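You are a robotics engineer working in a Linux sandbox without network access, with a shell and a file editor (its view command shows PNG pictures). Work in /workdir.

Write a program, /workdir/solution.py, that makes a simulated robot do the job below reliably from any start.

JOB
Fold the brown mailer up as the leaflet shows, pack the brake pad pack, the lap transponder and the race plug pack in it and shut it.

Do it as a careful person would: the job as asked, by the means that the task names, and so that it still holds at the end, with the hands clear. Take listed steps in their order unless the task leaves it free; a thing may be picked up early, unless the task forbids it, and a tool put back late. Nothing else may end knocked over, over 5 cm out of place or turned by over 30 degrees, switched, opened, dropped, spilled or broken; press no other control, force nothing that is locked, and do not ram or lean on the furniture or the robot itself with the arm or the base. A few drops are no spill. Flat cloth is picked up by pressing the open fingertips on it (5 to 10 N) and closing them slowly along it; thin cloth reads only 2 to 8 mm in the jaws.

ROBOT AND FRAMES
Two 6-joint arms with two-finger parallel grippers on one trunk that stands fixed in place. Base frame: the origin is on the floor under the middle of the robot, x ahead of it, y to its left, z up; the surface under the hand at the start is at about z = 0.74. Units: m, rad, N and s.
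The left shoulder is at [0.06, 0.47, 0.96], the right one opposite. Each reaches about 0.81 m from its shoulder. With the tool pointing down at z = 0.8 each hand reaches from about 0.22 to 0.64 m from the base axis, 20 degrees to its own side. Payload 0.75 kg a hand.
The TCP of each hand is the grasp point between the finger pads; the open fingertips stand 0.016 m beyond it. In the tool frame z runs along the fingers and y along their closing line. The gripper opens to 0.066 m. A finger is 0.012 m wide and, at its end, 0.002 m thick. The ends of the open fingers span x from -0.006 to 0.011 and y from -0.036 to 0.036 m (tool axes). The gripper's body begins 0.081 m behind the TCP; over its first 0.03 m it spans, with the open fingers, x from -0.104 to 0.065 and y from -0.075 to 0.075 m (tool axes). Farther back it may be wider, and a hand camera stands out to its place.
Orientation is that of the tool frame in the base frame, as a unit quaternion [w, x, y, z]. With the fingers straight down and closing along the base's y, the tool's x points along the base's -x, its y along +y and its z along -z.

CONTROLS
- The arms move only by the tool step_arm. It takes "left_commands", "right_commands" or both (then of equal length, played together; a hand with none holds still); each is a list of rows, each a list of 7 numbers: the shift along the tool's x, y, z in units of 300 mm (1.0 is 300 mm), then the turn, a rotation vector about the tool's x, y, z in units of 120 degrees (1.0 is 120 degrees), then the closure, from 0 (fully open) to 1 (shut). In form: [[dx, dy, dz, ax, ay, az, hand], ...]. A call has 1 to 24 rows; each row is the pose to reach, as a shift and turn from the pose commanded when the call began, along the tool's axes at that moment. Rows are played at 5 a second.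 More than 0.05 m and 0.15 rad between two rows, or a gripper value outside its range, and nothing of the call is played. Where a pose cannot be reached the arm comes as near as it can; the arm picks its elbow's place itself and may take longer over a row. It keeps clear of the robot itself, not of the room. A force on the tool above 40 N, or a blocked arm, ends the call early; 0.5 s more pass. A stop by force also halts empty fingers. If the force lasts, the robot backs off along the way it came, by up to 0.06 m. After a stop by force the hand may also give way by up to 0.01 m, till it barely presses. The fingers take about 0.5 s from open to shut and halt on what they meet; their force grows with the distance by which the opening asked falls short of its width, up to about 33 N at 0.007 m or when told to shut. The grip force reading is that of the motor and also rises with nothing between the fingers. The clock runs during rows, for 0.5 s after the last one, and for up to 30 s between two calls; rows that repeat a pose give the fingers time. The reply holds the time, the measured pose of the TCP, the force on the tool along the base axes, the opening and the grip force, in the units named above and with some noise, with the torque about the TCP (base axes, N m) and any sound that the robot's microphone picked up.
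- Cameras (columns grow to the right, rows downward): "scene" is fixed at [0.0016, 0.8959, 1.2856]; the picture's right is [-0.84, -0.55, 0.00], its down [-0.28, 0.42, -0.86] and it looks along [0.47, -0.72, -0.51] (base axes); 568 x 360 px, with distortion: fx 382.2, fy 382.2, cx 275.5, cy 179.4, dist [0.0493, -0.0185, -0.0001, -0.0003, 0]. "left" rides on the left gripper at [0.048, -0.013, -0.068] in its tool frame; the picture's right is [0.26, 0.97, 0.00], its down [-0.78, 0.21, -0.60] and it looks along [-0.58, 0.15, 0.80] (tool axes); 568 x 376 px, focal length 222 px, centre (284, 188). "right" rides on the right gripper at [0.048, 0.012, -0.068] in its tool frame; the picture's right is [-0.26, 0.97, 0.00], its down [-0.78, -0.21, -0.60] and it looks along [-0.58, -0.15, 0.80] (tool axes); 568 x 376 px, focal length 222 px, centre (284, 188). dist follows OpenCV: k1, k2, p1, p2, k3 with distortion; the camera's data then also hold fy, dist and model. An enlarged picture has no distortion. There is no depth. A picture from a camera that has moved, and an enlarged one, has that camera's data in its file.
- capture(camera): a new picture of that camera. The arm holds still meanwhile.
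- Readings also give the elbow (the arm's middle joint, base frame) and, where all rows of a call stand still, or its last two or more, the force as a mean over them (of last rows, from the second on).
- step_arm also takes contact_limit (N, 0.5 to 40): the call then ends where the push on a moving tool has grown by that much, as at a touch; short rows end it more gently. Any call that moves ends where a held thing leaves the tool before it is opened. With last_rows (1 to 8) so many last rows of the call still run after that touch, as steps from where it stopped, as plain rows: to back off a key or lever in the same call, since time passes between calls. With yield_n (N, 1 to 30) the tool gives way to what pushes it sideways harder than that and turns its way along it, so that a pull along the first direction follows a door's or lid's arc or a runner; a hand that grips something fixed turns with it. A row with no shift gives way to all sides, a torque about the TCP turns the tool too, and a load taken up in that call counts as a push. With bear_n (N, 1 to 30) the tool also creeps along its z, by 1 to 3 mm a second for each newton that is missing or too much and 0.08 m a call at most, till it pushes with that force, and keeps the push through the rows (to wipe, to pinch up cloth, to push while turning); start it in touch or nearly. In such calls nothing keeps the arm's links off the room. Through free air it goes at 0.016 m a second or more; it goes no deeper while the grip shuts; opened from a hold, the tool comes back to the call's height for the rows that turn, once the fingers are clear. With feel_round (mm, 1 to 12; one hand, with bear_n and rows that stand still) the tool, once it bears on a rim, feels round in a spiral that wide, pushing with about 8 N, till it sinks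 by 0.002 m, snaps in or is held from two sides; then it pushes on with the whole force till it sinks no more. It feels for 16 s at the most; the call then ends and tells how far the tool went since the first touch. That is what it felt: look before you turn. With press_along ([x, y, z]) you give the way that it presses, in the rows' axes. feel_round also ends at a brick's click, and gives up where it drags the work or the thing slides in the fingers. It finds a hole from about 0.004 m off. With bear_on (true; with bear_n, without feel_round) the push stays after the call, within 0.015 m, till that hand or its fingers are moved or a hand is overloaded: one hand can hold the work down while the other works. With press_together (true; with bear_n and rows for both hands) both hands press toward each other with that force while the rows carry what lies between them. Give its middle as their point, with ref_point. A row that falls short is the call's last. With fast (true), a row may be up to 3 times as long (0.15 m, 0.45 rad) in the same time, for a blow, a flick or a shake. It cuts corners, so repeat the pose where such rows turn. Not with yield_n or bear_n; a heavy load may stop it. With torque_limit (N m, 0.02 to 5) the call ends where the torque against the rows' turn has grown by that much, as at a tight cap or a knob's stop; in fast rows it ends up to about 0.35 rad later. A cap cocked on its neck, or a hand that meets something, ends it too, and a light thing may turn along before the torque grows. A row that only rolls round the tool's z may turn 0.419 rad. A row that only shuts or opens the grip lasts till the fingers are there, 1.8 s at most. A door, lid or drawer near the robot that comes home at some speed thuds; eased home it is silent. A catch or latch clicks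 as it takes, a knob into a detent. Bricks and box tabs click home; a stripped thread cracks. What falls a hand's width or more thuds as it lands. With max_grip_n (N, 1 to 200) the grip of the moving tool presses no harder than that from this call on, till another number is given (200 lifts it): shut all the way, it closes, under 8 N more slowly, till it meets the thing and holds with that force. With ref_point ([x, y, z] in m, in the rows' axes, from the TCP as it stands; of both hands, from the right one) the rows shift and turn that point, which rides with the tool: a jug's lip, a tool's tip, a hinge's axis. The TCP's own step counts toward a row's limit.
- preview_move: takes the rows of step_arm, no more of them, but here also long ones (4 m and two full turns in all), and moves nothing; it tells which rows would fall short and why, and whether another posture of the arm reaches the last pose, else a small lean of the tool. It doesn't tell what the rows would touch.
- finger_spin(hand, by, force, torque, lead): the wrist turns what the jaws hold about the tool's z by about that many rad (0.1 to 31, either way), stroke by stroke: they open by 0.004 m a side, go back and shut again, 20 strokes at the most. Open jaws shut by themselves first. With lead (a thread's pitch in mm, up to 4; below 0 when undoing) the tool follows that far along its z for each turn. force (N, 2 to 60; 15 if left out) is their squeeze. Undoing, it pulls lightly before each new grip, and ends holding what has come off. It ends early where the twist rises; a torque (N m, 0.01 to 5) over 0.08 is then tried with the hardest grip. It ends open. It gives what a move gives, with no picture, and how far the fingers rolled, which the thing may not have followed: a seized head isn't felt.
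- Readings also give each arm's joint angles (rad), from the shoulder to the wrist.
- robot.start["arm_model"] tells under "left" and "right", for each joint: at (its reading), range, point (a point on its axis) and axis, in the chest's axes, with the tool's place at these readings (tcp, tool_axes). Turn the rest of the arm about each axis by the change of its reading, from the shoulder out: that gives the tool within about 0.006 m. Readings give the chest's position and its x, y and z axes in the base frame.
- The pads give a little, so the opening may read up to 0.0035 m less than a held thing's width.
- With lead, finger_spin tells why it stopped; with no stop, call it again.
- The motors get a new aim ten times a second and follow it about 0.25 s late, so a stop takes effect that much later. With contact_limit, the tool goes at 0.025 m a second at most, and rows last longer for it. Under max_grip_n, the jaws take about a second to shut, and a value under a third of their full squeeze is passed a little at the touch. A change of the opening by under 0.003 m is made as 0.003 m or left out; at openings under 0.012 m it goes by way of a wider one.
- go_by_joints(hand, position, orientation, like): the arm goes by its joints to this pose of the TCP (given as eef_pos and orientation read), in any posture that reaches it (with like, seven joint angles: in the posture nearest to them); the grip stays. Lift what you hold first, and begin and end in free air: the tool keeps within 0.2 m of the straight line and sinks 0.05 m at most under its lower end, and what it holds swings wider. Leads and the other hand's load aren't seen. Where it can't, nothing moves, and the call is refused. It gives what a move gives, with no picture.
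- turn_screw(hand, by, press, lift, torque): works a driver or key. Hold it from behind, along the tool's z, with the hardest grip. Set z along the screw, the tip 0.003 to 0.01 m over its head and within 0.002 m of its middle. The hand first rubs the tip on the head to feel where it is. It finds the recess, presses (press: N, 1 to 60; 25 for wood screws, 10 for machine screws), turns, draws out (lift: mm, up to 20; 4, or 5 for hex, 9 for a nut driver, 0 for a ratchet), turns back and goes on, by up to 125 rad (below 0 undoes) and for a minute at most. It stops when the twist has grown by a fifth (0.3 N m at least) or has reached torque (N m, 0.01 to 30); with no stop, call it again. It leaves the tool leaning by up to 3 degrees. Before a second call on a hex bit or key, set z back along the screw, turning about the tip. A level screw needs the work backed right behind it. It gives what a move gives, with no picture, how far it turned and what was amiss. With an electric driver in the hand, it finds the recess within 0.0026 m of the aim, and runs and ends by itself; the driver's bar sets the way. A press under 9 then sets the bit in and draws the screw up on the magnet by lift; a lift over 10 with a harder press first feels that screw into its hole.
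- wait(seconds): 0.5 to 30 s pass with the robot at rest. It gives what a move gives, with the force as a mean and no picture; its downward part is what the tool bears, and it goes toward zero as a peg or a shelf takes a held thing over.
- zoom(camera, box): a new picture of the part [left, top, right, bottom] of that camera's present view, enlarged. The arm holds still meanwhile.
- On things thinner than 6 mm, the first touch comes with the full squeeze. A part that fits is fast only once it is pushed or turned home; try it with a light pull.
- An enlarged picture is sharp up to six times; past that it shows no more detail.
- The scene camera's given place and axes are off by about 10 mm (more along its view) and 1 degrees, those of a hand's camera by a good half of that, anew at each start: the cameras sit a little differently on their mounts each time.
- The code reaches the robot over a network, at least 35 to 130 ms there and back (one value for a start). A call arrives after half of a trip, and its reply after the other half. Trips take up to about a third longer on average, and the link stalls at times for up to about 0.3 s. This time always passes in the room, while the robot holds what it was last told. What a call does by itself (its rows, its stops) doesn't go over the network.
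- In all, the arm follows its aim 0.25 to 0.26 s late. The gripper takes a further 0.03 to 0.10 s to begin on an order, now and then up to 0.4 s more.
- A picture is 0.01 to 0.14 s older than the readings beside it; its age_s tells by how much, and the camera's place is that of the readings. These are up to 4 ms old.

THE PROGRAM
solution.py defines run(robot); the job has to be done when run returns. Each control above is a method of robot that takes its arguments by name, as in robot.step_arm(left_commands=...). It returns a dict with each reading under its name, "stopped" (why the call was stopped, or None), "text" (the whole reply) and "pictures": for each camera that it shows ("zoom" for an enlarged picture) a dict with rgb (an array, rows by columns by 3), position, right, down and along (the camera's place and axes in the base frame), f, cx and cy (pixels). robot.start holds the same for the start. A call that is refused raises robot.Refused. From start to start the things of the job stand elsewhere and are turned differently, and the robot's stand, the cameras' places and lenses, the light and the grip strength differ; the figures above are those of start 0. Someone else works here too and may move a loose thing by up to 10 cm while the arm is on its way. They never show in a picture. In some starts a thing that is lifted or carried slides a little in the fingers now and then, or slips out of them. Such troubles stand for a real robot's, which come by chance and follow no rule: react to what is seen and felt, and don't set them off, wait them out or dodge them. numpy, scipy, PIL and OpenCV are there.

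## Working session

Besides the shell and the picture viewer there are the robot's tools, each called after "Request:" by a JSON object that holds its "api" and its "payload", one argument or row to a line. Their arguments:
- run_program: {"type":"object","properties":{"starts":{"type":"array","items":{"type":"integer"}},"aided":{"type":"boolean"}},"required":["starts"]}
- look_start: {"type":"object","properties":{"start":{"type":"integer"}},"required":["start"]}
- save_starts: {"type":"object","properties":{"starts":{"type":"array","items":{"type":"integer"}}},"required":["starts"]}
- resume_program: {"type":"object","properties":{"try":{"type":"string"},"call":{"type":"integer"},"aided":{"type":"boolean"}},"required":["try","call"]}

Start 0 reads:
time: 0.0
left_eef_pos: [0.3949, 0.3031, 1.0071]
left_orientation: [-0.007, 0.001, 1.0, 0.004]
left_force: [0.6, -0.8, -0.3]
left_ft_torque: [-0.04, 0.01, 0.0]
left_gripper_width: 0.0661
left_finger_force: 0.1
left_joint angles: [0.463, 0.073, 0.0, 1.658, 0.0, 1.428, 0.461]
left_elbow: [0.1331, 0.4339, 1.255]
right_eef_pos: [0.3505, -0.0379, 1.024]
right_orientation: [-0.005, -0.003, 1.0, -0.008]
right_force: [0.2, 0.3, -0.6]
right_ft_torque: [0.02, -0.01, 0.0]
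right_gripper_width: 0.0661
right_finger_force: 0.1
right_joint angles: [0.979, 0.66, 0.0, 0.698, 0.002, 1.801, 0.974]
right_elbow: [0.189, -0.2781, 1.1611]
chest position: [-0.0, 0.0, 0.9599]
chest axes: [[1.0, 0.0004, 0.0], [-0.0004, 1.0, 0.0], [0.0, 0.0, 1.0]]
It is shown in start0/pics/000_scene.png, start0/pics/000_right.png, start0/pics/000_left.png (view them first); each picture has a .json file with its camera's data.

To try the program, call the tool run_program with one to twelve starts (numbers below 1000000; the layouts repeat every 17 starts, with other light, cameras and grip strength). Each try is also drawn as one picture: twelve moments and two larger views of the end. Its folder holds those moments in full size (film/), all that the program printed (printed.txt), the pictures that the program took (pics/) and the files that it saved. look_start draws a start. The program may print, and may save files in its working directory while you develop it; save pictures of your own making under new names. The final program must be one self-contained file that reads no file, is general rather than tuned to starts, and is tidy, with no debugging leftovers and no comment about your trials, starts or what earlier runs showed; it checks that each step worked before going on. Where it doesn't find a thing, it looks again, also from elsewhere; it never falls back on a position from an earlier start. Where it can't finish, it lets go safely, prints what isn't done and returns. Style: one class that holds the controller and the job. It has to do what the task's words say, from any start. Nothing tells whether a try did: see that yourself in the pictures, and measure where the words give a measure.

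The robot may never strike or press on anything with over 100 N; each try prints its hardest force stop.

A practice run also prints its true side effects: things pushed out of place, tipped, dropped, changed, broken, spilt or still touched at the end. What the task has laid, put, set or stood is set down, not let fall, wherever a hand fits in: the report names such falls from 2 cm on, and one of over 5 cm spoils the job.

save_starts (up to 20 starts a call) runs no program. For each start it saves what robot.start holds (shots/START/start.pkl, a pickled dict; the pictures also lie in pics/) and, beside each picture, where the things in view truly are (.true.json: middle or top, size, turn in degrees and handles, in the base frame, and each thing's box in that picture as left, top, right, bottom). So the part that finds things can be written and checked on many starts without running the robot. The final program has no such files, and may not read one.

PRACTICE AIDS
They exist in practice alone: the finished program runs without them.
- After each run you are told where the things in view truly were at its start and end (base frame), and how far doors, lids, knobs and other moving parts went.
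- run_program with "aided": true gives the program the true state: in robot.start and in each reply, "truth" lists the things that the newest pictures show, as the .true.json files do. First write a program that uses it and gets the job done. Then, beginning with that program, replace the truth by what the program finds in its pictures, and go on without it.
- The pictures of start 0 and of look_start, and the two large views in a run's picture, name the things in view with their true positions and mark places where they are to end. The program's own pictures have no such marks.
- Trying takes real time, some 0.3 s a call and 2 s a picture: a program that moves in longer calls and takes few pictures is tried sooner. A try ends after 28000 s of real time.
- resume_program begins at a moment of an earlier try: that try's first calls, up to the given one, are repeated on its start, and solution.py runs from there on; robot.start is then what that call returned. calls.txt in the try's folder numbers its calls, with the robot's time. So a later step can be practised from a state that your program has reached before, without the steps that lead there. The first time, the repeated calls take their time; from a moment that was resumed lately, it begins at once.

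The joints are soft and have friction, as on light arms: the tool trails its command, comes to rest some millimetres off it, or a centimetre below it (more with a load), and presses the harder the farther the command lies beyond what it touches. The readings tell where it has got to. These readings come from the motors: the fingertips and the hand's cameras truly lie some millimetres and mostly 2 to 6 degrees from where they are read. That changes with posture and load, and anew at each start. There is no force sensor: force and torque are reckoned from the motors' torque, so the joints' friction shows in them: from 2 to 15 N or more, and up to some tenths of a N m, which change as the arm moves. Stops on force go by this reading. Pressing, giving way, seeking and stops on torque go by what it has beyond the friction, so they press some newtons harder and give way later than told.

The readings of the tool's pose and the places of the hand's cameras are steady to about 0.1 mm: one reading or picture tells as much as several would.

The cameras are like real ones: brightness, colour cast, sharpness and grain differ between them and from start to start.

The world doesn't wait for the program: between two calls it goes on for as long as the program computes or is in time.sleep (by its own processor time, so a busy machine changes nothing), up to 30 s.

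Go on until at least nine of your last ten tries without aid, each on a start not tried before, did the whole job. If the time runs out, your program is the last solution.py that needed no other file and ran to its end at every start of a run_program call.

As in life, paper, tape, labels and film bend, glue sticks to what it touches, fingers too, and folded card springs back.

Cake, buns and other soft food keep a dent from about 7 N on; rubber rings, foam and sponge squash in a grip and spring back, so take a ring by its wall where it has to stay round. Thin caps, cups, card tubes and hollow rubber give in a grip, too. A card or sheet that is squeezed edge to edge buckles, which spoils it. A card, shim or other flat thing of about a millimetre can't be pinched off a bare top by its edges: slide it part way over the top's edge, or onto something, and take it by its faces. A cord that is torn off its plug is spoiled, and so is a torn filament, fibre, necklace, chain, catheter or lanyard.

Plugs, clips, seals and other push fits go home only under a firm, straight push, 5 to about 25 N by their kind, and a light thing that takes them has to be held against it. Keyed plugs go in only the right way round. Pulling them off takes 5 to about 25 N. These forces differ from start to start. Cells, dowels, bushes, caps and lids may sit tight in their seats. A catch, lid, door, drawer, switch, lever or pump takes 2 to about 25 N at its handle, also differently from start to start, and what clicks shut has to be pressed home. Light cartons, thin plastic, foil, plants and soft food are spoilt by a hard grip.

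```bash
cd /workdir && ls -laR . | head -60 && cat start0/pics/*.json && nproc && free -g && python3 -V
```

```text
.:
total 16
drwxr-xr-x  4 agent agent 4096 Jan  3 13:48 .
drwxr-xr-x 22 root  root  4096 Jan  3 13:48 ..
drwxr-xr-x  2 agent agent 4096 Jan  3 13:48 pics
drwxr-xr-x  3 agent agent 4096 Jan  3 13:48 start0

./pics:
total 8
drwxr-xr-x 2 agent agent 4096 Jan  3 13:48 .
drwxr-xr-x 4 agent agent 4096 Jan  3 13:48 ..

./start0:
total 12
drwxr-xr-x 3 agent agent 4096 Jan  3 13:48 .
drwxr-xr-x 4 agent agent 4096 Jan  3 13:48 ..
drwxr-xr-x 2 agent agent 4096 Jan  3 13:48 pics

./start0/pics:
total 884
drwxr-xr-x 2 agent agent   4096 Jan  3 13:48 .
drwxr-xr-x 3 agent agent   4096 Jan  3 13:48 ..
-rw-r--r-- 1 agent agent    198 Jan  1  1970 000_left.json
-rw-r--r-- 1 agent agent 297083 Jan  1  1970 000_left.png
-rw-r--r-- 1 agent agent    200 Jan  1  1970 000_right.json
-rw-r--r-- 1 agent agent 313753 Jan  1  1970 000_right.png
-rw-r--r-- 1 agent agent    277 Jan  1  1970 000_scene.json
-rw-r--r-- 1 agent agent 269059 Jan  1  1970 000_scene.png
{"position": [0.3487, 0.2905, 1.0759], "right": [-0.2521, 0.9676, 0.0122], "down": [0.7852, 0.1971, 0.5871], "along": [0.5657, 0.1575, -0.8095], "f": 221.8, "cx": 284.0, "cy": 188.0, "age_s": 0.051}{"position": [0.3022, -0.0245, 1.0934], "right": [0.2534, 0.9672, -0.0165], "down": [0.7827, -0.195, 0.5911], "along": [0.5685, -0.1627, -0.8064], "f": 221.8, "cx": 284.0, "cy": 188.0, "age_s": 0.048}{"position": [0.0016, 0.8959, 1.2856], "right": [-0.8352, -0.55, 0.0], "down": [-0.2793, 0.4241, -0.8615], "along": [0.4738, -0.7195, -0.5078], "f": 382.2, "cx": 275.5, "cy": 179.4, "fy": 382.2, "dist": [0.0493, -0.0185, -0.0001, -0.0003, 0], "model": "radial", "age_s": 0.034}2
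               total        used        free      shared  buff/cache   available
Mem:               3           0           3           0           0           3
Swap:              0           0           0
Python 3.13.15
```

View /workdir/start0/pics/000_scene.png

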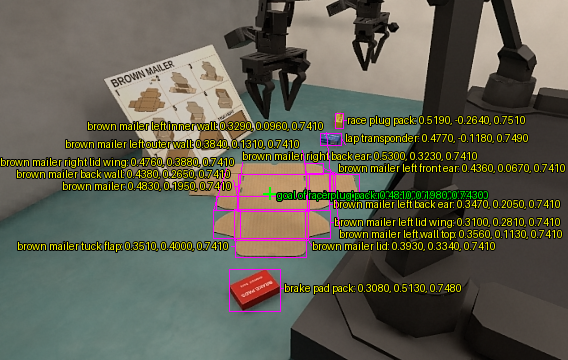

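View /workdir/start0/pics/000_right.png

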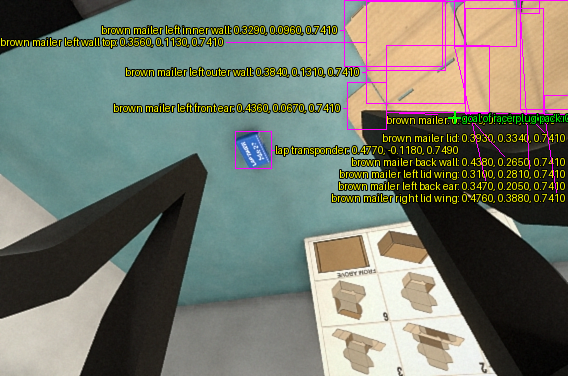

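View /workdir/start0/pics/000_left.png

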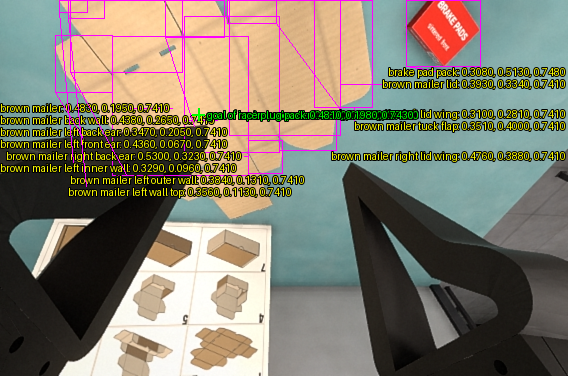

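Request:
{"api": "save_starts", "payload": {
  "starts": [0,1,2,3,4,5,6,7,8,9,10,11,12,13,14,15,16]
}}

```text
shots/0: start.pkl, pics/000_scene.true.json, pics/000_right.true.json, pics/000_left.true.json
shots/1: start.pkl, pics/000_scene.true.json, pics/000_right.true.json, pics/000_left.true.json
shots/2: start.pkl, pics/000_scene.true.json, pics/000_right.true.json, pics/000_left.true.json
shots/3: start.pkl, pics/000_scene.true.json, pics/000_right.true.json, pics/000_left.true.json
shots/4: start.pkl, pics/000_scene.true.json, pics/000_right.true.json, pics/000_left.true.json
shots/5: start.pkl, pics/000_scene.true.json, pics/000_right.true.json, pics/000_left.true.json
shots/6: start.pkl, pics/000_scene.true.json, pics/000_right.true.json, pics/000_left.true.json
shots/7: start.pkl, pics/000_scene.true.json, pics/000_right.true.json, pics/000_left.true.json
shots/8: start.pkl, pics/000_scene.true.json, pics/000_right.true.json, pics/000_left.true.json
shots/9: start.pkl, pics/000_scene.true.json, pics/000_right.true.json, pics/000_left.true.json
shots/10: start.pkl, pics/000_scene.true.json, pics/000_right.true.json, pics/000_left.true.json
shots/11: start.pkl, pics/000_scene.true.json, pics/000_right.true.json, pics/000_left.true.json
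shots/12: start.pkl, pics/000_scene.true.json, pics/000_right.true.json, pics/000_left.true.json
shots/13: start.pkl, pics/000_scene.true.json, pics/000_right.true.json, pics/000_left.true.json
shots/14: start.pkl, pics/000_scene.true.json, pics/000_right.true.json, pics/000_left.true.json
shots/15: start.pkl, pics/000_scene.true.json, pics/000_right.true.json, pics/000_left.true.json
shots/16: start.pkl, pics/000_scene.true.json, pics/000_right.true.json, pics/000_left.true.json
```

```bash
cd /workdir && ls -la shots/0 shots/0/pics && cat shots/0/pics/000_scene.true.json && python3 -c "
import pickle
s=pickle.load(open('shots/0/start.pkl','rb'))
for k,v in s.items():
    if k=='pictures':
        for c,p in v.items(): print(c,{a:(b.shape if a=='rgb' else b) for a,b in p.items()})
    else: print(k,repr(v))
"; pip list 2>/dev/null
```

```text
shots/0:
total 1868
drwxr-xr-x  3 agent agent    4096 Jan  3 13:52 .
drwxr-xr-x 19 agent agent    4096 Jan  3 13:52 ..
drwxr-xr-x  2 agent agent    4096 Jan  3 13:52 pics
-rw-r--r--  1 agent agent 1899656 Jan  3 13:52 start.pkl

shots/0/pics:
total 864
drwxr-xr-x 2 agent agent   4096 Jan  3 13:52 .
drwxr-xr-x 3 agent agent   4096 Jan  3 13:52 ..
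-rw-r--r-- 1 agent agent    198 Jan  1  1970 000_left.json
-rw-r--r-- 1 agent agent 282954 Jan  1  1970 000_left.png
-rw-r--r-- 1 agent agent   3370 Jan  1  1970 000_left.true.json
-rw-r--r-- 1 agent agent    200 Jan  1  1970 000_right.json
-rw-r--r-- 1 agent agent 310137 Jan  1  1970 000_right.png
-rw-r--r-- 1 agent agent   3322 Jan  1  1970 000_right.true.json
-rw-r--r-- 1 agent agent    277 Jan  1  1970 000_scene.json
-rw-r--r-- 1 agent agent 251502 Jan  1  1970 000_scene.png
-rw-r--r-- 1 agent agent   3459 Jan  1  1970 000_scene.true.json
{"time_s": 0.0, "things": [{"name": "brown mailer", "centre": [0.483, 0.195, 0.741], "size": [0.176, 0.108, 0.003], "yaw": 33.0, "tilt": 0, "foot_top_z": [0.74, 0.743], "box": [238, 174, 309, 196]}, {"name": "brake pad pack", "centre": [0.308, 0.513, 0.748], "size": [0.075, 0.05, 0.017], "yaw": 66.0, "tilt": 0, "foot_top_z": [0.74, 0.757], "box": [229, 269, 280, 311]}, {"name": "brown mailer inside", "top": [0.481, 0.198, 0.743], "size": [0.132, 0.081], "yaw": 33.0}, {"name": "lap transponder", "centre": [0.477, -0.118, 0.749], "size": [0.058, 0.042, 0.018], "yaw": -170.0, "tilt": 0, "foot_top_z": [0.74, 0.758], "box": [320, 133, 341, 145]}, {"name": "race plug pack", "centre": [0.519, -0.264, 0.751], "size": [0.085, 0.024, 0.022], "yaw": 111.0, "tilt": 0, "foot_top_z": [0.74, 0.762], "box": [335, 113, 343, 128]}, {"name": "brown mailer lid", "centre": [0.393, 0.334, 0.741], "moves": "turns", "axis": [0.84, 0.54, 0.0], "pivot": [0.422, 0.29, 0.741], "now": -0.0, "shut_open": [90.0, 0.0], "box": [234, 209, 308, 240]}, {"name": "brown mailer back wall", "centre": [0.438, 0.265, 0.741], "moves": "turns", "axis": [0.84, 0.54, 0.0], "pivot": [0.454, 0.241, 0.741], "now": -0.0, "shut_open": [90.0, 0.0], "box": [237, 196, 309, 211]}, {"name":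 "brown mailer left lid wing", "centre": [0.31, 0.281, 0.741], "handles": [[0.287, 0.279, 0.741]], "moves": "turns", "axis": [-0.54, 0.84, 0.0], "pivot": [0.33, 0.291, 0.741], "now": 0.0, "shut_open": [90.0, 0.0], "box": [305, 210, 330, 238]}, {"name": "brown mailer tuck flap", "centre": [0.351, 0.4, 0.741], "handles": [[0.341, 0.415, 0.741]], "moves": "turns", "axis": [0.84, 0.54, 0.0], "pivot": [0.365, 0.378, 0.741], "now": -0.0, "shut_open": [90.0, 0.0], "box": [235, 238, 306, 257]}, {"name": "brown mailer left back ear", "centre": [0.347, 0.205, 0.741], "handles": [[0.334, 0.192, 0.741]], "moves": "turns", "axis": [-0.54, 0.84, 0.0], "pivot": [0.366, 0.22, 0.741], "now": 0.0, "shut_open": [90.0, 0.0], "box": [307, 196, 329, 210]}, {"name": "brown mailer right lid wing", "centre": [0.476, 0.388, 0.741], "handles": [[0.487, 0.408, 0.741]], "moves": "turns", "axis": [0.54, -0.84, 0.0], "pivot": [0.459, 0.375, 0.741], "now": 0.0, "shut_open": [90.0, 0.0], "box": [213, 210, 240, 238]}, {"name": "brown mailer right back ear", "centre": [0.53, 0.323, 0.741], "handles": [[0.547, 0.33, 0.741]], "moves": "turns", "axis": [0.54, -0.84, 0.0], "pivot": [0.509, 0.312, 0.741], "now": 0.0, "shut_open": [90.0, 0.0], "box": [216, 196, 238, 210]}, {"name": "brown mailer left front ear", "centre": [0.436, 0.067, 0.741], "handles": [[0.419, 0.061, 0.741]], "moves": "turns", "axis": [-0.54, 0.84, 0.0], "pivot": [0.457, 0.078, 0.741], "now": -0.0, "shut_open": [90.0, 0.0], "box": [305, 163, 323, 174]}, {"name": "brown mailer left inner wall", "centre": [0.329, 0.096, 0.741], "handles": [[0.311, 0.084, 0.741]], "moves": "turns", "axis": [-0.54, 0.84, 0.0], "pivot": [0.354, 0.112, 0.741], "now": 0.0, "shut_open": [90.0, 0.0], "box": [330, 174, 359, 196]}, {"name": "brown mailer left outer wall",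 "centre": [0.384, 0.131, 0.741], "moves": "turns", "axis": [-0.54, 0.84, 0.0], "pivot": [0.409, 0.147, 0.741], "now": -0.0, "shut_open": [90.0, 0.0], "box": [306, 173, 333, 197]}, {"name": "brown mailer left wall top", "centre": [0.356, 0.113, 0.741], "moves": "turns", "axis": [-0.54, 0.84, 0.0], "pivot": [0.359, 0.115, 0.741], "now": 0.0, "shut_open": [90.0, 0.0], "box": [329, 174, 335, 196]}]}stopped None
text 'time: 0.0\nleft_eef_pos: [0.3949, 0.3031, 1.0071]\nleft_orientation: [-0.007, 0.001, 1.0, 0.004]\nleft_force: [0.6, -0.8, -0.3]\nleft_ft_torque: [-0.04, 0.01, 0.0]\nleft_gripper_width: 0.0661\nleft_finger_force: 0.1\nleft_joint angles: [0.463, 0.073, 0.0, 1.658, 0.0, 1.428, 0.461]\nleft_elbow: [0.1331, 0.4339, 1.255]\nright_eef_pos: [0.3505, -0.0379, 1.024]\nright_orientation: [-0.005, -0.003, 1.0, -0.008]\nright_force: [0.2, 0.3, -0.6]\nright_ft_torque: [0.02, -0.01, 0.0]\nright_gripper_width: 0.0661\nright_finger_force: 0.1\nright_joint angles: [0.979, 0.66, 0.0, 0.698, 0.002, 1.801, 0.974]\nright_elbow: [0.189, -0.2781, 1.1611]\nchest position: [-0.0, 0.0, 0.9599]\nchest axes: [[1.0, 0.0004, 0.0], [-0.0004, 1.0, 0.0], [0.0, 0.0, 1.0]]'
time 0.0
left_eef_pos [0.3949, 0.3031, 1.0071]
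left_orientation [-0.007, 0.001, 1.0, 0.004]
left_force [0.6, -0.8, -0.3]
left_ft_torque [-0.04, 0.01, 0.0]
left_gripper_width 0.0661
left_finger_force 0.1
left_joint angles [0.463, 0.073, 0.0, 1.658, 0.0, 1.428, 0.461]
left_elbow [0.1331, 0.4339, 1.255]
right_eef_pos [0.3505, -0.0379, 1.024]
right_orientation [-0.005, -0.003, 1.0, -0.008]
right_force [0.2, 0.3, -0.6]
right_ft_torque [0.02, -0.01, 0.0]
right_gripper_width 0.0661
right_finger_force 0.1
right_joint angles [0.979, 0.66, 0.0, 0.698, 0.002, 1.801, 0.974]
right_elbow [0.189, -0.2781, 1.1611]
chest position [-0.0, 0.0, 0.9599]
chest axes [[1.0, 0.0004, 0.0], [-0.0004, 1.0, 0.0], [0.0, 0.0, 1.0]]
scene {'position': array([0.0016, 0.8959, 1.2856]), 'right': array([-0.8352, -0.55  ,  0.    ]), 'down': array([-0.2793,  0.4241, -0.8615]), 'along': array([ 0.4738, -0.7195, -0.5078]), 'f': 382.2, 'cx': 275.5, 'cy': 179.4, 'fy': 382.2, 'dist': array([ 0.0493, -0.0185, -0.0001, -0.0003,  0.    ]), 'model': 'radial', 'age_s': 0.034, 'rgb': (360, 568, 3)}
right {'position': array([ 0.3022, -0.0245,  1.0934]), 'right': array([ 0.2534,  0.9672, -0.0165]), 'down': array([ 0.7827, -0.195 ,  0.5911]), 'along': array([ 0.5685, -0.1627, -0.8064]), 'f': 221.8, 'cx': 284.0, 'cy': 188.0, 'age_s': 0.048, 'rgb': (376, 568, 3)}
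left {'position': array([0.3487, 0.2905, 1.0759]), 'right': array([-0.2521,  0.9676,  0.0122]), 'down': array([0.7852, 0.1971, 0.5871]), 'along': array([ 0.5657,  0.1575, -0.8095]), 'f': 221.8, 'cx': 284.0, 'cy': 188.0, 'age_s': 0.051, 'rgb': (376, 568, 3)}
arm_model {'left': {'at': [0.46304, 0.07348, 0.0, 1.65771, -0.00087, 1.42733, 0.46059], 'range': [[-3.05433, 3.05433], [-1.81514, 1.22173], [0.0, 0.0], [0.03491, 3.10669], [-3.05433, 3.05433], [-1.8326, 2.19911], [-3.05433, 3.05433]], 'point': [[0.06, 0.47, -0.048], [0.06, 0.47, 0.0], [0.06, 0.47, 0.0], [0.1328, 0.4336, 0.2948], [0.3095, 0.3454, 0.2629], [0.3978, 0.3013, 0.2469], [0.3962, 0.3022, 0.1422]], 'axis': [[0.0, 0.0, -1.0], [0.4467, 0.8947, 0.0], [0.0, 0.0, 0.0], [0.4467, 0.8947, 0.0], [-0.8832, 0.441, 0.1597], [0.4468, 0.8946, 0.0008], [0.0148, -0.0082, 0.9999]], 'slides': [False, False, False, False, False, False, False], 'tcp': [0.3949, 0.303, 0.0472], 'tool_axes': [[-0.9999, 0.0018, 0.014], [0.002, 1.0, 0.0082], [-0.014, 0.0082, -0.9999]]}, 'right': {'at': [0.97843, 0.65991, 0.0, 0.69848, 0.00105, 1.80188, 0.97337], 'range': [[-3.05433, 3.05433], [-1.81514, 1.22173], [0.0, 0.0], [0.03491, 3.10669], [-3.05433, 3.05433], [-1.8326, 2.19911], [-3.05433, 3.05433]], 'point': [[0.06, -0.47, -0.0481], [0.06, -0.47, 0.0], [0.06, -0.47, 0.0], [0.1889, -0.2784, 0.2005], [0.2981, -0.1162, 0.2427], [0.3526, -0.0351, 0.2638], [0.3515, -0.0367, 0.159]], 'axis': [[0.0, 0.0, 1.0], [-0.8297, 0.5583, 0.0], [0.0, 0.0, 0.0], [-0.8297, 0.5583, 0.0], [0.5457, 0.811, 0.2108], [-0.8298, 0.5581, 0.0009], [-0.0112, -0.0149, -0.9998]], 'slides': [False, False, False, False, False, False, False], 'tcp': [0.3505, -0.0381, 0.0641], 'tool_axes': [[-0.9999, -0.0044, 0.0105], [-0.0046, 0.9999, -0.0149], [-0.0104, -0.0149, -0.9998]]}}
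```

```bash
cd /workdir && python3 -c "
import json
for s in range(17):
    d={}
    for c in ['scene','left','right']:
        for t in json.load(open(f'shots/{s}/pics/000_{c}.true.json'))['things']:
            d[t['name']]=t
    print('--',s)
    for n,t in d.items():
        if 'size' in t: print('  ',n,t.get('centre',t.get('top')),t['size'],t['yaw'])
    print('   ',[n[13:] for n,t in d.items() if 'size' not in t])
"
python3 -c "
from PIL import Image
W=Image.new('RGB',(568*3,360*3))
for s in range(9):
    W.paste(Image.open(f'shots/{s}/pics/000_scene.png'),((s%3)*568,(s//3)*360))
W.save('/tmp/a.png')
W=Image.new('RGB',(568*3,360*3))
for s in range(8):
    W.paste(Image.open(f'shots/{s+9}/pics/000_scene.png'),((s%3)*568,(s//3)*360))
W.save('/tmp/b.png')
"
```

```text
-- 0
   brown mailer [0.483, 0.195, 0.741] [0.176, 0.108, 0.003] 33.0
   brake pad pack [0.308, 0.513, 0.748] [0.075, 0.05, 0.017] 66.0
   brown mailer inside [0.481, 0.198, 0.743] [0.132, 0.081] 33.0
   lap transponder [0.477, -0.118, 0.749] [0.058, 0.042, 0.018] -170.0
   race plug pack [0.519, -0.264, 0.751] [0.085, 0.024, 0.022] 111.0
    ['lid', 'back wall', 'left lid wing', 'tuck flap', 'left back ear', 'right lid wing', 'right back ear', 'left front ear', 'left inner wall', 'left outer wall', 'left wall top']
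-- 1
   brown mailer [0.445, -0.125, 0.741] [0.176, 0.108, 0.003] -134.0
   brake pad pack [0.475, 0.142, 0.748] [0.075, 0.05, 0.017] 172.0
   brown mailer inside [0.447, -0.127, 0.743] [0.132, 0.081] -134.0
   lap transponder [0.487, -0.464, 0.749] [0.058, 0.042, 0.018] -38.0
   race plug pack [0.364, -0.411, 0.751] [0.085, 0.024, 0.022] 45.0
    ['front wall', 'left front ear', 'right front ear', 'left outer wall', 'left wall top', 'right inner wall', 'right back ear', 'right lid wing', 'left inner wall', 'right wall top', 'right outer wall']
-- 2
   brown mailer [0.293, -0.065, 0.741] [0.176, 0.108, 0.003] -105.0
   brake pad pack [0.364, 0.303, 0.748] [0.075, 0.05, 0.017] 111.0
   brown mailer inside [0.297, -0.066, 0.743] [0.132, 0.081] -105.0
   lap transponder [0.271, -0.397, 0.749] [0.058, 0.042, 0.018] -169.0
   race plug pack [0.394, -0.286, 0.751] [0.085, 0.024, 0.022] 20.0
    ['left outer wall', 'left back ear', 'left wall top', 'left inner wall', 'back wall', 'left front ear', 'left lid wing', 'right lid wing', 'front wall', 'lid', 'right back ear']
-- 3
   brown mailer [0.341, -0.123, 0.741] [0.176, 0.108, 0.003] -81.0
   brake pad pack [0.424, 0.207, 0.748] [0.075, 0.05, 0.017] -102.0
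   brown mailer inside [0.345, -0.122, 0.743] [0.132, 0.081] -81.0
   lap transponder [0.396, -0.424, 0.749] [0.058, 0.042, 0.018] -158.0
   race plug pack [0.521, -0.366, 0.751] [0.085, 0.024, 0.022] 149.0
    ['left outer wall', 'left wall top', 'left front ear', 'left inner wall', 'left back ear', 'front wall', 'back wall', 'right inner wall', 'left lid wing', 'right wall top', 'right outer wall']
-- 4
   brown mailer [0.316, 0.035, 0.741] [0.176, 0.108, 0.003] -87.0
   brake pad pack [0.317, 0.391, 0.748] [0.075, 0.05, 0.017] -108.0
   brown mailer inside [0.32, 0.035, 0.743] [0.132, 0.081] -87.0
   lap transponder [0.344, -0.242, 0.749] [0.058, 0.042, 0.018] 98.0
   race plug pack [0.48, -0.172, 0.751] [0.085, 0.024, 0.022] 52.0
    ['right inner wall', 'right wall top', 'right outer wall', 'left back ear', 'left wall top', 'left outer wall', 'left inner wall', 'right front ear', 'right back ear', 'left lid wing', 'back wall']
-- 5
   brown mailer [0.361, 0.004, 0.741] [0.176, 0.108, 0.003] -90.0
   brake pad pack [0.498, 0.306, 0.748] [0.075, 0.05, 0.017] 74.0
   brown mailer inside [0.365, 0.004, 0.743] [0.132, 0.081] -90.0
   lap transponder [0.56, -0.348, 0.749] [0.058, 0.042, 0.018] 84.0
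   race plug pack [0.412, -0.36, 0.751] [0.085, 0.024, 0.022] 53.0
    ['left outer wall', 'left front ear', 'front wall', 'left wall top', 'left back ear', 'back wall', 'left inner wall', 'right outer wall', 'right front ear', 'left lid wing', 'lid']
-- 6
   brown mailer [0.357, -0.155, 0.741] [0.176, 0.108, 0.003] -86.0
   brake pad pack [0.359, 0.323, 0.748] [0.075, 0.05, 0.017] 158.0
   brown mailer inside [0.361, -0.155, 0.743] [0.132, 0.081] -86.0
   lap transponder [0.557, -0.371, 0.749] [0.058, 0.042, 0.018] 133.0
   race plug pack [0.671, -0.309, 0.751] [0.085, 0.024, 0.022] 116.0
    ['right inner wall', 'right wall top', 'right outer wall', 'right back ear', 'left inner wall', 'left wall top', 'left front ear', 'left outer wall', 'right front ear', 'right lid wing', 'left back ear']
-- 7
   brown mailer [0.307, -0.162, 0.741] [0.176, 0.108, 0.003] -102.0
   brake pad pack [0.426, 0.186, 0.748] [0.075, 0.05, 0.017] -173.0
   brown mailer inside [0.311, -0.163, 0.743] [0.132, 0.081] -102.0
   lap transponder [0.445, -0.453, 0.749] [0.058, 0.042, 0.018] 169.0
   race plug pack [0.231, -0.442, 0.751] [0.085, 0.024, 0.022] 79.0
    ['left front ear', 'left outer wall', 'left wall top', 'left inner wall', 'front wall', 'left back ear', 'right inner wall', 'right wall top', 'back wall', 'right outer wall', 'right back ear']
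-- 8
   brown mailer [0.371, -0.079, 0.741] [0.176, 0.108, 0.003] -109.0
   brake pad pack [0.504, 0.258, 0.748] [0.075, 0.05, 0.017] -168.0
   brown mailer inside [0.374, -0.08, 0.743] [0.132, 0.081] -109.0
   lap transponder [0.604, -0.308, 0.749] [0.058, 0.042, 0.018] -151.0
   race plug pack [0.42, -0.351, 0.751] [0.085, 0.024, 0.022] 123.0
    ['left front ear', 'front wall', 'right wall top', 'right inner wall', 'right outer wall', 'left outer wall', 'left wall top', 'right back ear', 'left inner wall', 'right front ear', 'right lid wing']
-- 9
   brown mailer [0.289, -0.092, 0.741] [0.176, 0.108, 0.003] -91.0
   brake pad pack [0.464, 0.287, 0.748] [0.075, 0.05, 0.017] 44.0
   brown mailer inside [0.293, -0.092, 0.743] [0.132, 0.081] -91.0
   lap transponder [0.386, -0.411, 0.749] [0.058, 0.042, 0.018] -176.0
   race plug pack [0.273, -0.49, 0.751] [0.085, 0.024, 0.022] -62.0
    ['left outer wall', 'left wall top', 'left front ear', 'left inner wall', 'left back ear', 'front wall', 'back wall', 'left lid wing', 'lid', 'right outer wall', 'right front ear']
-- 10
   brown mailer [0.313, 0.008, 0.741] [0.176, 0.108, 0.003] -106.0
   brake pad pack [0.423, 0.289, 0.748] [0.075, 0.05, 0.017] 158.0
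   brown mailer inside [0.316, 0.007, 0.743] [0.132, 0.081] -106.0
   lap transponder [0.517, -0.174, 0.749] [0.058, 0.042, 0.018] -13.0
   race plug pack [0.397, -0.292, 0.751] [0.085, 0.024, 0.022] 153.0
    ['right back ear', 'right lid wing', 'right outer wall', 'right wall top', 'right inner wall', 'back wall', 'lid', 'left outer wall', 'left wall top', 'tuck flap', 'left front ear']
-- 11
   brown mailer [0.362, 0.023, 0.741] [0.176, 0.108, 0.003] -63.0
   brake pad pack [0.442, 0.347, 0.748] [0.075, 0.05, 0.017] -152.0
   brown mailer inside [0.366, 0.025, 0.743] [0.132, 0.081] -63.0
   lap transponder [0.511, -0.215, 0.749] [0.058, 0.042, 0.018] -81.0
   race plug pack [0.331, -0.394, 0.751] [0.085, 0.024, 0.022] -152.0
    ['left outer wall', 'left wall top', 'left back ear', 'left front ear', 'back wall', 'front wall', 'left inner wall', 'left lid wing', 'lid', 'right front ear', 'right outer wall']
-- 12
   brown mailer [0.344, 0.044, 0.741] [0.176, 0.108, 0.003] -107.0
   brake pad pack [0.38, 0.339, 0.748] [0.075, 0.05, 0.017] 122.0
   brown mailer inside [0.348, 0.043, 0.743] [0.132, 0.081] -107.0
   lap transponder [0.403, -0.258, 0.749] [0.058, 0.042, 0.018] 148.0
   race plug pack [0.564, -0.339, 0.751] [0.085, 0.024, 0.022] -107.0
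    ['left front ear', 'left outer wall', 'right inner wall', 'right wall top', 'front wall', 'left wall top', 'right outer wall', 'right back ear', 'left inner wall', 'left back ear', 'back wall']
-- 13
   brown mailer [0.332, -0.048, 0.741] [0.176, 0.108, 0.003] -109.0
   brake pad pack [0.39, 0.221, 0.748] [0.075, 0.05, 0.017] 121.0
   brown mailer inside [0.336, -0.049, 0.743] [0.132, 0.081] -109.0
   lap transponder [0.36, -0.365, 0.749] [0.058, 0.042, 0.018] 113.0
   race plug pack [0.387, -0.457, 0.751] [0.085, 0.024, 0.022] -20.0
    ['left front ear', 'front wall', 'left outer wall', 'left wall top', 'left inner wall', 'left back ear', 'back wall', 'right front ear', 'right outer wall', 'right lid wing', 'right wall top']
-- 14
   brown mailer [0.359, 0.071, 0.741] [0.176, 0.108, 0.003] -78.0
   brake pad pack [0.332, 0.324, 0.748] [0.075, 0.05, 0.017] 167.0
   brown mailer inside [0.363, 0.072, 0.743] [0.132, 0.081] -78.0
   lap transponder [0.446, -0.355, 0.749] [0.058, 0.042, 0.018] 59.0
   race plug pack [0.297, -0.264, 0.751] [0.085, 0.024, 0.022] 153.0
    ['right inner wall', 'right wall top', 'front wall', 'left front ear', 'right outer wall', 'right front ear', 'left outer wall', 'left wall top', 'right back ear', 'back wall', 'left inner wall']
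-- 15
   brown mailer [0.415, -0.14, 0.741] [0.176, 0.108, 0.003] -20.0
   brake pad pack [0.446, 0.355, 0.748] [0.075, 0.05, 0.017] -161.0
   brown mailer inside [0.416, -0.136, 0.743] [0.132, 0.081] -20.0
   lap transponder [0.511, -0.356, 0.749] [0.058, 0.042, 0.018] -83.0
   race plug pack [0.408, -0.334, 0.751] [0.085, 0.024, 0.022] -162.0
    ['front wall', 'right front ear', 'left back ear', 'left front ear', 'left lid wing', 'left inner wall', 'left wall top', 'left outer wall', 'right outer wall', 'right wall top', 'back wall']
-- 16
   brown mailer [0.333, 0.03, 0.741] [0.176, 0.108, 0.003] -83.0
   brake pad pack [0.388, 0.375, 0.748] [0.075, 0.05, 0.017] 100.0
   brown mailer inside [0.337, 0.031, 0.743] [0.132, 0.081] -83.0
   lap transponder [0.509, -0.126, 0.749] [0.058, 0.042, 0.018] -85.0
   race plug pack [0.438, -0.254, 0.751] [0.085, 0.024, 0.022] 17.0
    ['left outer wall', 'left wall top', 'right wall top', 'right inner wall', 'left inner wall', 'left back ear', 'right outer wall', 'left front ear', 'right front ear', 'back wall', 'right back ear']
```

View /tmp/a.png

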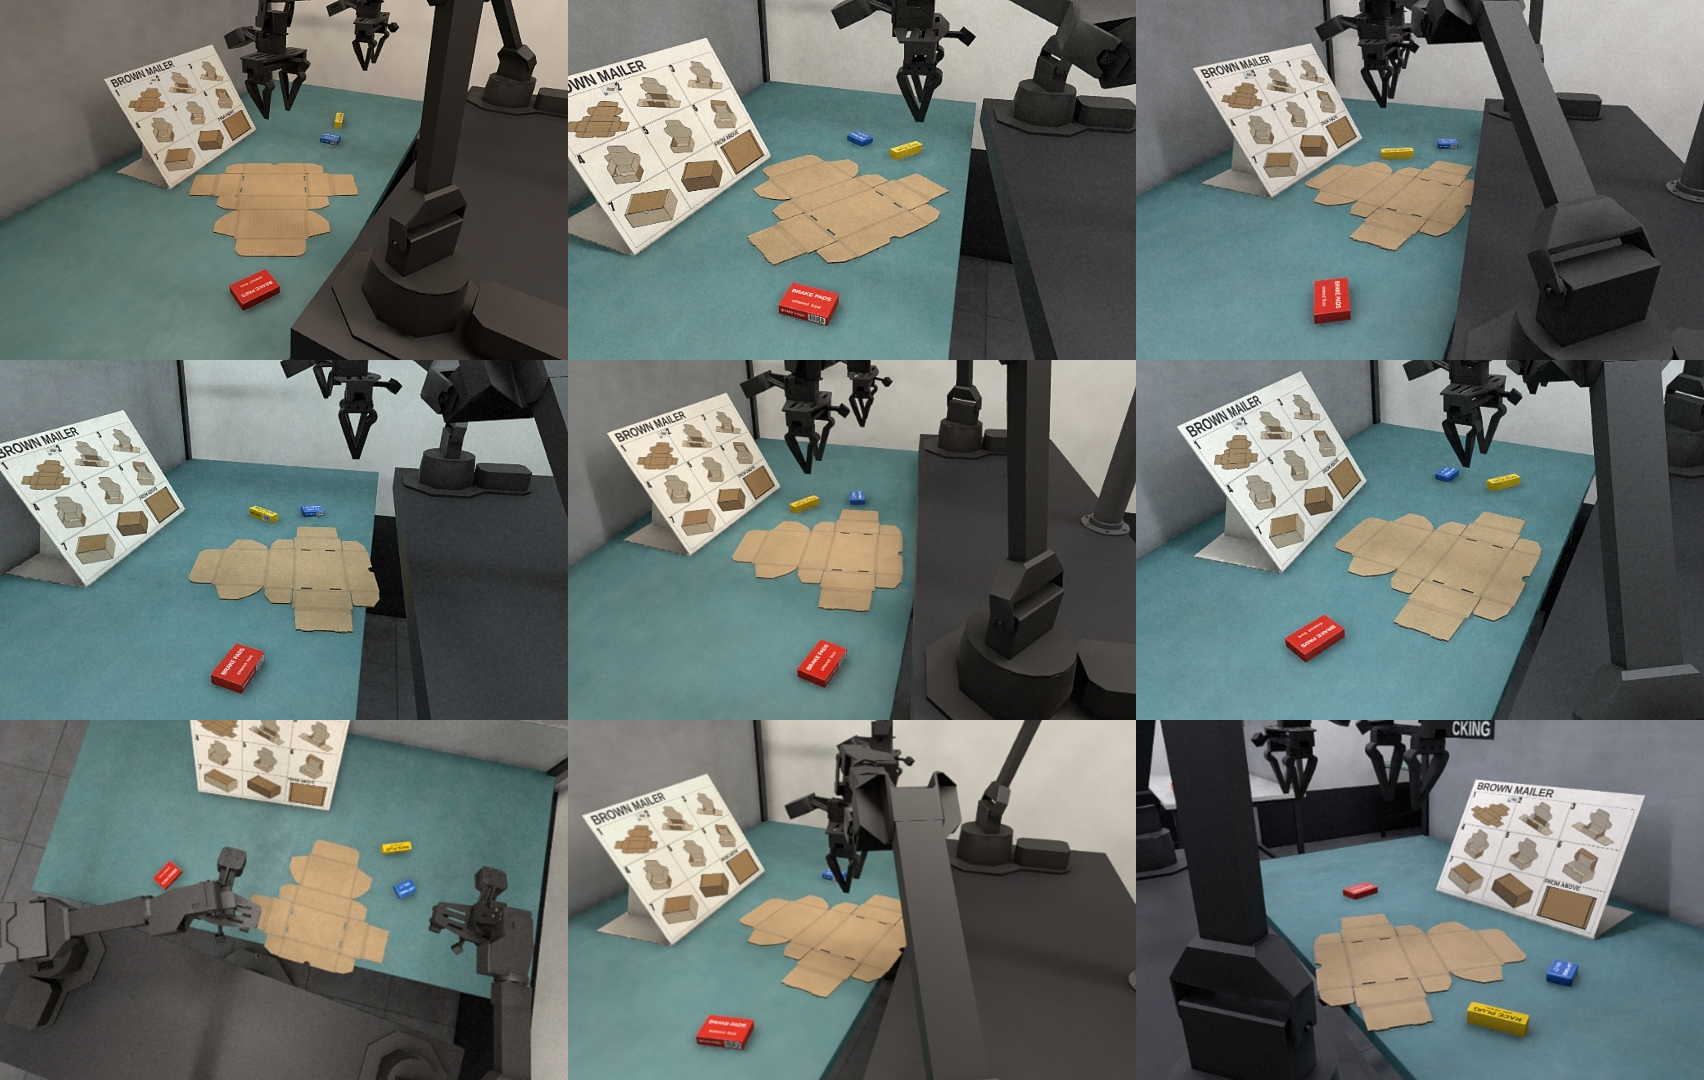

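View /tmp/b.png

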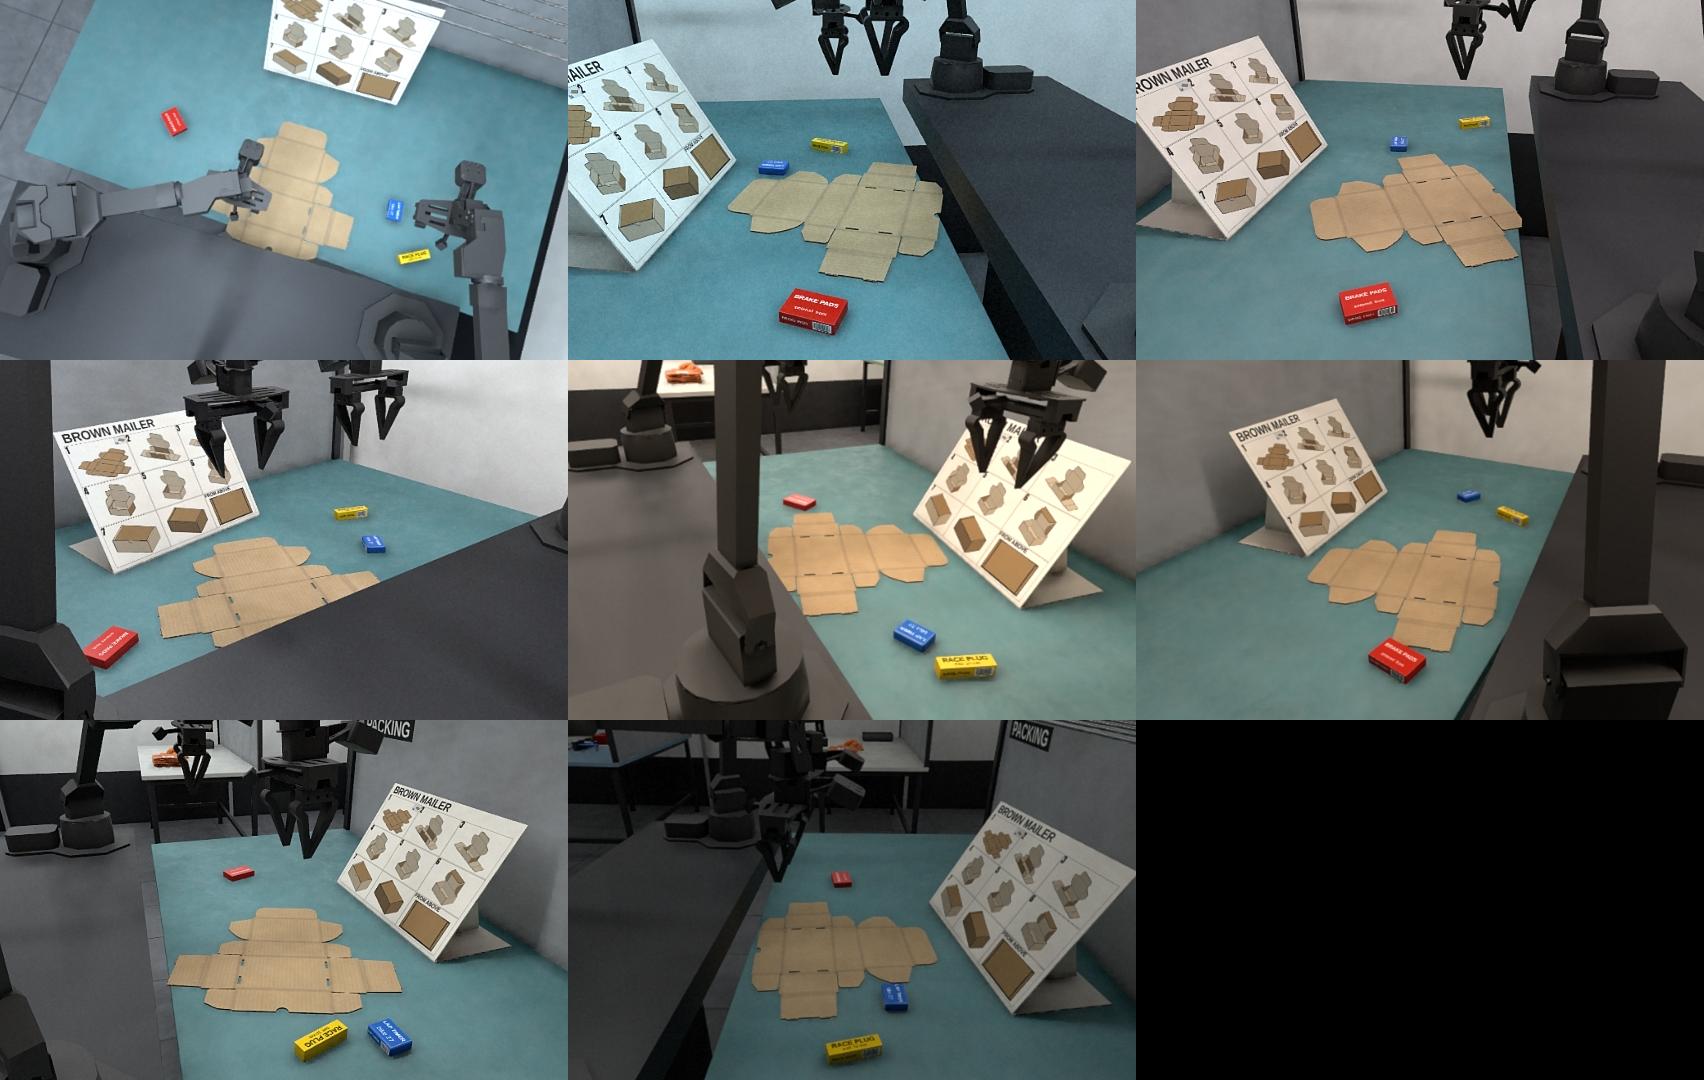

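```bash
cd /workdir && cat > solution.py <<'EOF'
import numpy as np, json, pickle
from PIL import Image
def run(robot):
    print(json.dumps(robot.start.get('truth'),indent=0))
    print(dir(robot))
    for i,b in enumerate([(0,50,210,260),(0,80,90,170),(50,70,140,160),(100,55,190,145),(20,140,110,230),(70,120,160,210),(110,100,200,190),(40,170,130,260),(100,140,210,230),(170,150,390,280)]):
        r=robot.zoom(camera='scene',box=list(b))
        p=r['pictures']['zoom']
        print({k:(v.shape if k=='rgb' else v) for k,v in p.items()})
    print(r['text'])
    print(r.keys())
EOF
```

```text
(no output)
```

Request:
{"api": "run_program", "payload": {
  "starts": [1],
  "aided": true
}}

```text
start 1: the program ran to its end; ended at 2 s after 10 calls; force stops 0; side effects: none; picture: runs/002_start1/film.png
truly, at the start (base frame, m): brown mailer middle [0.445, -0.125, 0.741], turned -134.0 degrees; brake pad pack middle [0.475, 0.142, 0.748], turned 172.0 degrees; brown mailer inside top [0.447, -0.127, 0.743], turned -134.0 degrees; lap transponder middle [0.487, -0.464, 0.749], turned -38.0 degrees; race plug pack middle [0.364, -0.411, 0.751], turned 45.0 degrees; brown mailer front wall middle [0.384, -0.067, 0.741], turned to 0.0 degrees (shut 90.0, open 0.0); brown mailer left front ear middle [0.46, 0.011, 0.741], turned to -0.0 degrees (shut 90.0, open 0.0); brown mailer right front ear middle [0.31, -0.147, 0.741], turned to -0.0 degrees (shut 90.0, open 0.0); brown mailer left outer wall middle [0.526, -0.039, 0.741], turned to -0.0 degrees (shut 90.0, open 0.0); brown mailer left wall top middle [0.549, -0.015, 0.741], turned to 0.0 degrees (shut 90.0, open 0.0); brown mailer right inner wall middle [0.318, -0.257, 0.741],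 turned to 0.0 degrees (shut 90.0, open 0.0); brown mailer right back ear middle [0.429, -0.26, 0.741], turned to 0.0 degrees (shut 90.0, open 0.0); brown mailer right lid wing middle [0.497, -0.311, 0.741], turned to 0.0 degrees (shut 90.0, open 0.0); brown mailer left inner wall middle [0.571, 0.008, 0.741], turned to 0.0 degrees (shut 90.0, open 0.0); brown mailer right wall top middle [0.34, -0.234, 0.741], turned to 0.0 degrees (shut 90.0, open 0.0); brown mailer right outer wall middle [0.363, -0.21, 0.741], turned to -0.0 degrees (shut 90.0, open 0.0)
truly, at the end (base frame, m): brown mailer middle [0.445, -0.125, 0.741], turned -134.0 degrees; brake pad pack middle [0.475, 0.142, 0.748], turned 172.0 degrees; brown mailer inside top [0.447, -0.127, 0.743], turned -134.0 degrees; lap transponder middle [0.487, -0.464, 0.749], turned -38.0 degrees; race plug pack middle [0.364, -0.411, 0.751], turned 45.0 degrees; brown mailer front wall middle [0.384, -0.067, 0.741], turned to 0.0 degrees (shut 90.0, open 0.0); brown mailer left front ear middle [0.46, 0.011, 0.741], turned to -0.0 degrees (shut 90.0, open 0.0); brown mailer right front ear middle [0.31, -0.147, 0.741], turned to -0.0 degrees (shut 90.0, open 0.0); brown mailer left outer wall middle [0.526, -0.039, 0.741], turned to -0.0 degrees (shut 90.0, open 0.0); brown mailer left wall top middle [0.549, -0.015, 0.741], turned to 0.0 degrees (shut 90.0, open 0.0); brown mailer right inner wall middle [0.318, -0.257, 0.741], turned to 0.0 degrees (shut 90.0, open 0.0); brown mailer right back ear middle [0.429, -0.26, 0.741], turned to 0.0 degrees (shut 90.0, open 0.0); brown mailer right lid wing middle [0.497, -0.311, 0.741], turned to 0.0 degrees (shut 90.0, open 0.0); brown mailer left inner wall middle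 [0.571, 0.008, 0.741], turned to 0.0 degrees (shut 90.0, open 0.0); brown mailer right wall top middle [0.34, -0.234, 0.741], turned to 0.0 degrees (shut 90.0, open 0.0); brown mailer right outer wall middle [0.363, -0.21, 0.741], turned to -0.0 degrees (shut 90.0, open 0.0)
truly, parts that move: brown mailer front wall turns from 90 (shut) to 0 (open) degrees: 0 at the start, 0 to 0 on the way, 0 at the end; brown mailer left front ear turns from 90 (shut) to 0 (open) degrees: -0 at the start, -0 to -0 on the way, -0 at the end; brown mailer right front ear turns from 90 (shut) to 0 (open) degrees: -0 at the start, -0 to -0 on the way, -0 at the end; brown mailer left outer wall turns from 90 (shut) to 0 (open) degrees: -0 at the start, -0 to -0 on the way, -0 at the end; brown mailer left wall top turns from 90 (shut) to 0 (open) degrees: 0 at the start, 0 to 0 on the way, 0 at the end; brown mailer right inner wall turns from 90 (shut) to 0 (open) degrees: 0 at the start, 0 to 0 on the way, 0 at the end; brown mailer right back ear turns from 90 (shut) to 0 (open) degrees: 0 at the start, 0 to 0 on the way, 0 at the end; brown mailer right lid wing turns from 90 (shut) to 0 (open) degrees: 0 at the start, 0 to 0 on the way, 0 at the end
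, 'age_s': 0.045, 'rgb': (357, 568, 3)}
{'position': array([0.3521, 0.6375, 1.242 ]), 'right': array([-0.9856, -0.1689,  0.    ]), 'down': array([-0.0803,  0.4687, -0.8797]), 'along': array([ 0.1486, -0.8671, -0.4755]), 'f': 1843.5, 'cx': 1161.8, 'cy': 394.1, 'age_s': 0.028, 'rgb': (357, 568, 3)}
{'position': array([0.3521, 0.6375, 1.242 ]), 'right': array([-0.9856, -0.1689,  0.    ]), 'down': array([-0.0803,  0.4687, -0.8797]), 'along': array([ 0.1486, -0.8671, -0.4755]), 'f': 1838.5, 'cx': 998.0, 'cy': 433.8, 'age_s': 0.021, 'rgb': (357, 568, 3)}
{'position': array([0.3521, 0.6375, 1.242 ]), 'right': array([-0.9856, -0.1689,  0.    ]), 'down': array([-0.0803,  0.4687, -0.8797]), 'along': array([ 0.1486, -0.8671, -0.4755]), 'f': 1836.8, 'cx': 801.3, 'cy': 493.5, 'age_s': 0.038, 'rgb': (357, 568, 3)}
{'position': array([0.3521, 0.6375, 1.242 ]), 'right': array([-0.9856, -0.1689,  0.    ]), 'down': array([-0.0803,  0.4687, -0.8797]), 'along': array([ 0.1486, -0.8671, -0.4755]), 'f': 1840.2, 'cx': 1116.3, 'cy': 156.3, 'age_s': 0.031, 'rgb': (357, 568, 3)}
{'position': array([0.3521, 0.6375, 1.242 ]), 'right': array([-0.9856, -0.1689,  0.    ]), 'down': array([-0.0803,  0.4687, -0.8797]), 'along': array([ 0.1486, -0.8671, -0.4755]), 'f': 1835.2, 'cx': 919.1, 'cy': 235.8, 'age_s': 0.047, 'rgb': (357, 568, 3)}
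{'position': array([0.3521, 0.6375, 1.242 ]), 'right': array([-0.9856, -0.1689,  0.    ]), 'down': array([-0.0803,  0.4687, -0.8797]), 'along': array([ 0.1486, -0.8671, -0.4755]), 'f': 1833.5, 'cx': 761.4, 'cy': 315.1, 'age_s': 0.03, 'rgb': (357, 568, 3)}
{'position': array([0.3521, 0.6375, 1.242 ]), 'right': array([-0.9856, -0.1689,  0.    ]), 'down': array([-0.0803,  0.4687, -0.8797]), 'along': array([ 0.1486, -0.8671, -0.4755]), 'f': 1838.5, 'cx': 1037.5, 'cy': 37.3, 'age_s': 0.037, 'rgb': (357, 568, 3)}
{'position': array([0.3521, 0.6375, 1.242 ]), 'right': array([-0.9856, -0.1689,  0.    ]), 'down': array([-0.0803,  0.4687, -0.8797]), 'along': array([ 0.1486, -0.8671, -0.4755]), 'f': 1830.1, 'cx': 760.2, 'cy': 156.4, 'age_s': 0.053, 'rgb': (357, 568, 3)}
{'position': array([0.3521, 0.6375, 1.242 ]), 'right': array([-0.9856, -0.1689,  0.    ]), 'down': array([-0.0803,  0.4687, -0.8797]), 'along': array([ 0.1486, -0.8671, -0.4755]), 'f': 1191.8, 'cx': 272.3, 'cy': 86.8, 'age_s': 0.023, 'rgb': (357, 568, 3)}
2.59 times; it has an f, cx and cy of its own
dict_keys(['stopped', 'text', '2.59 times; it has an f, cx and cy of its own', 'truth', 'pictures'])
```

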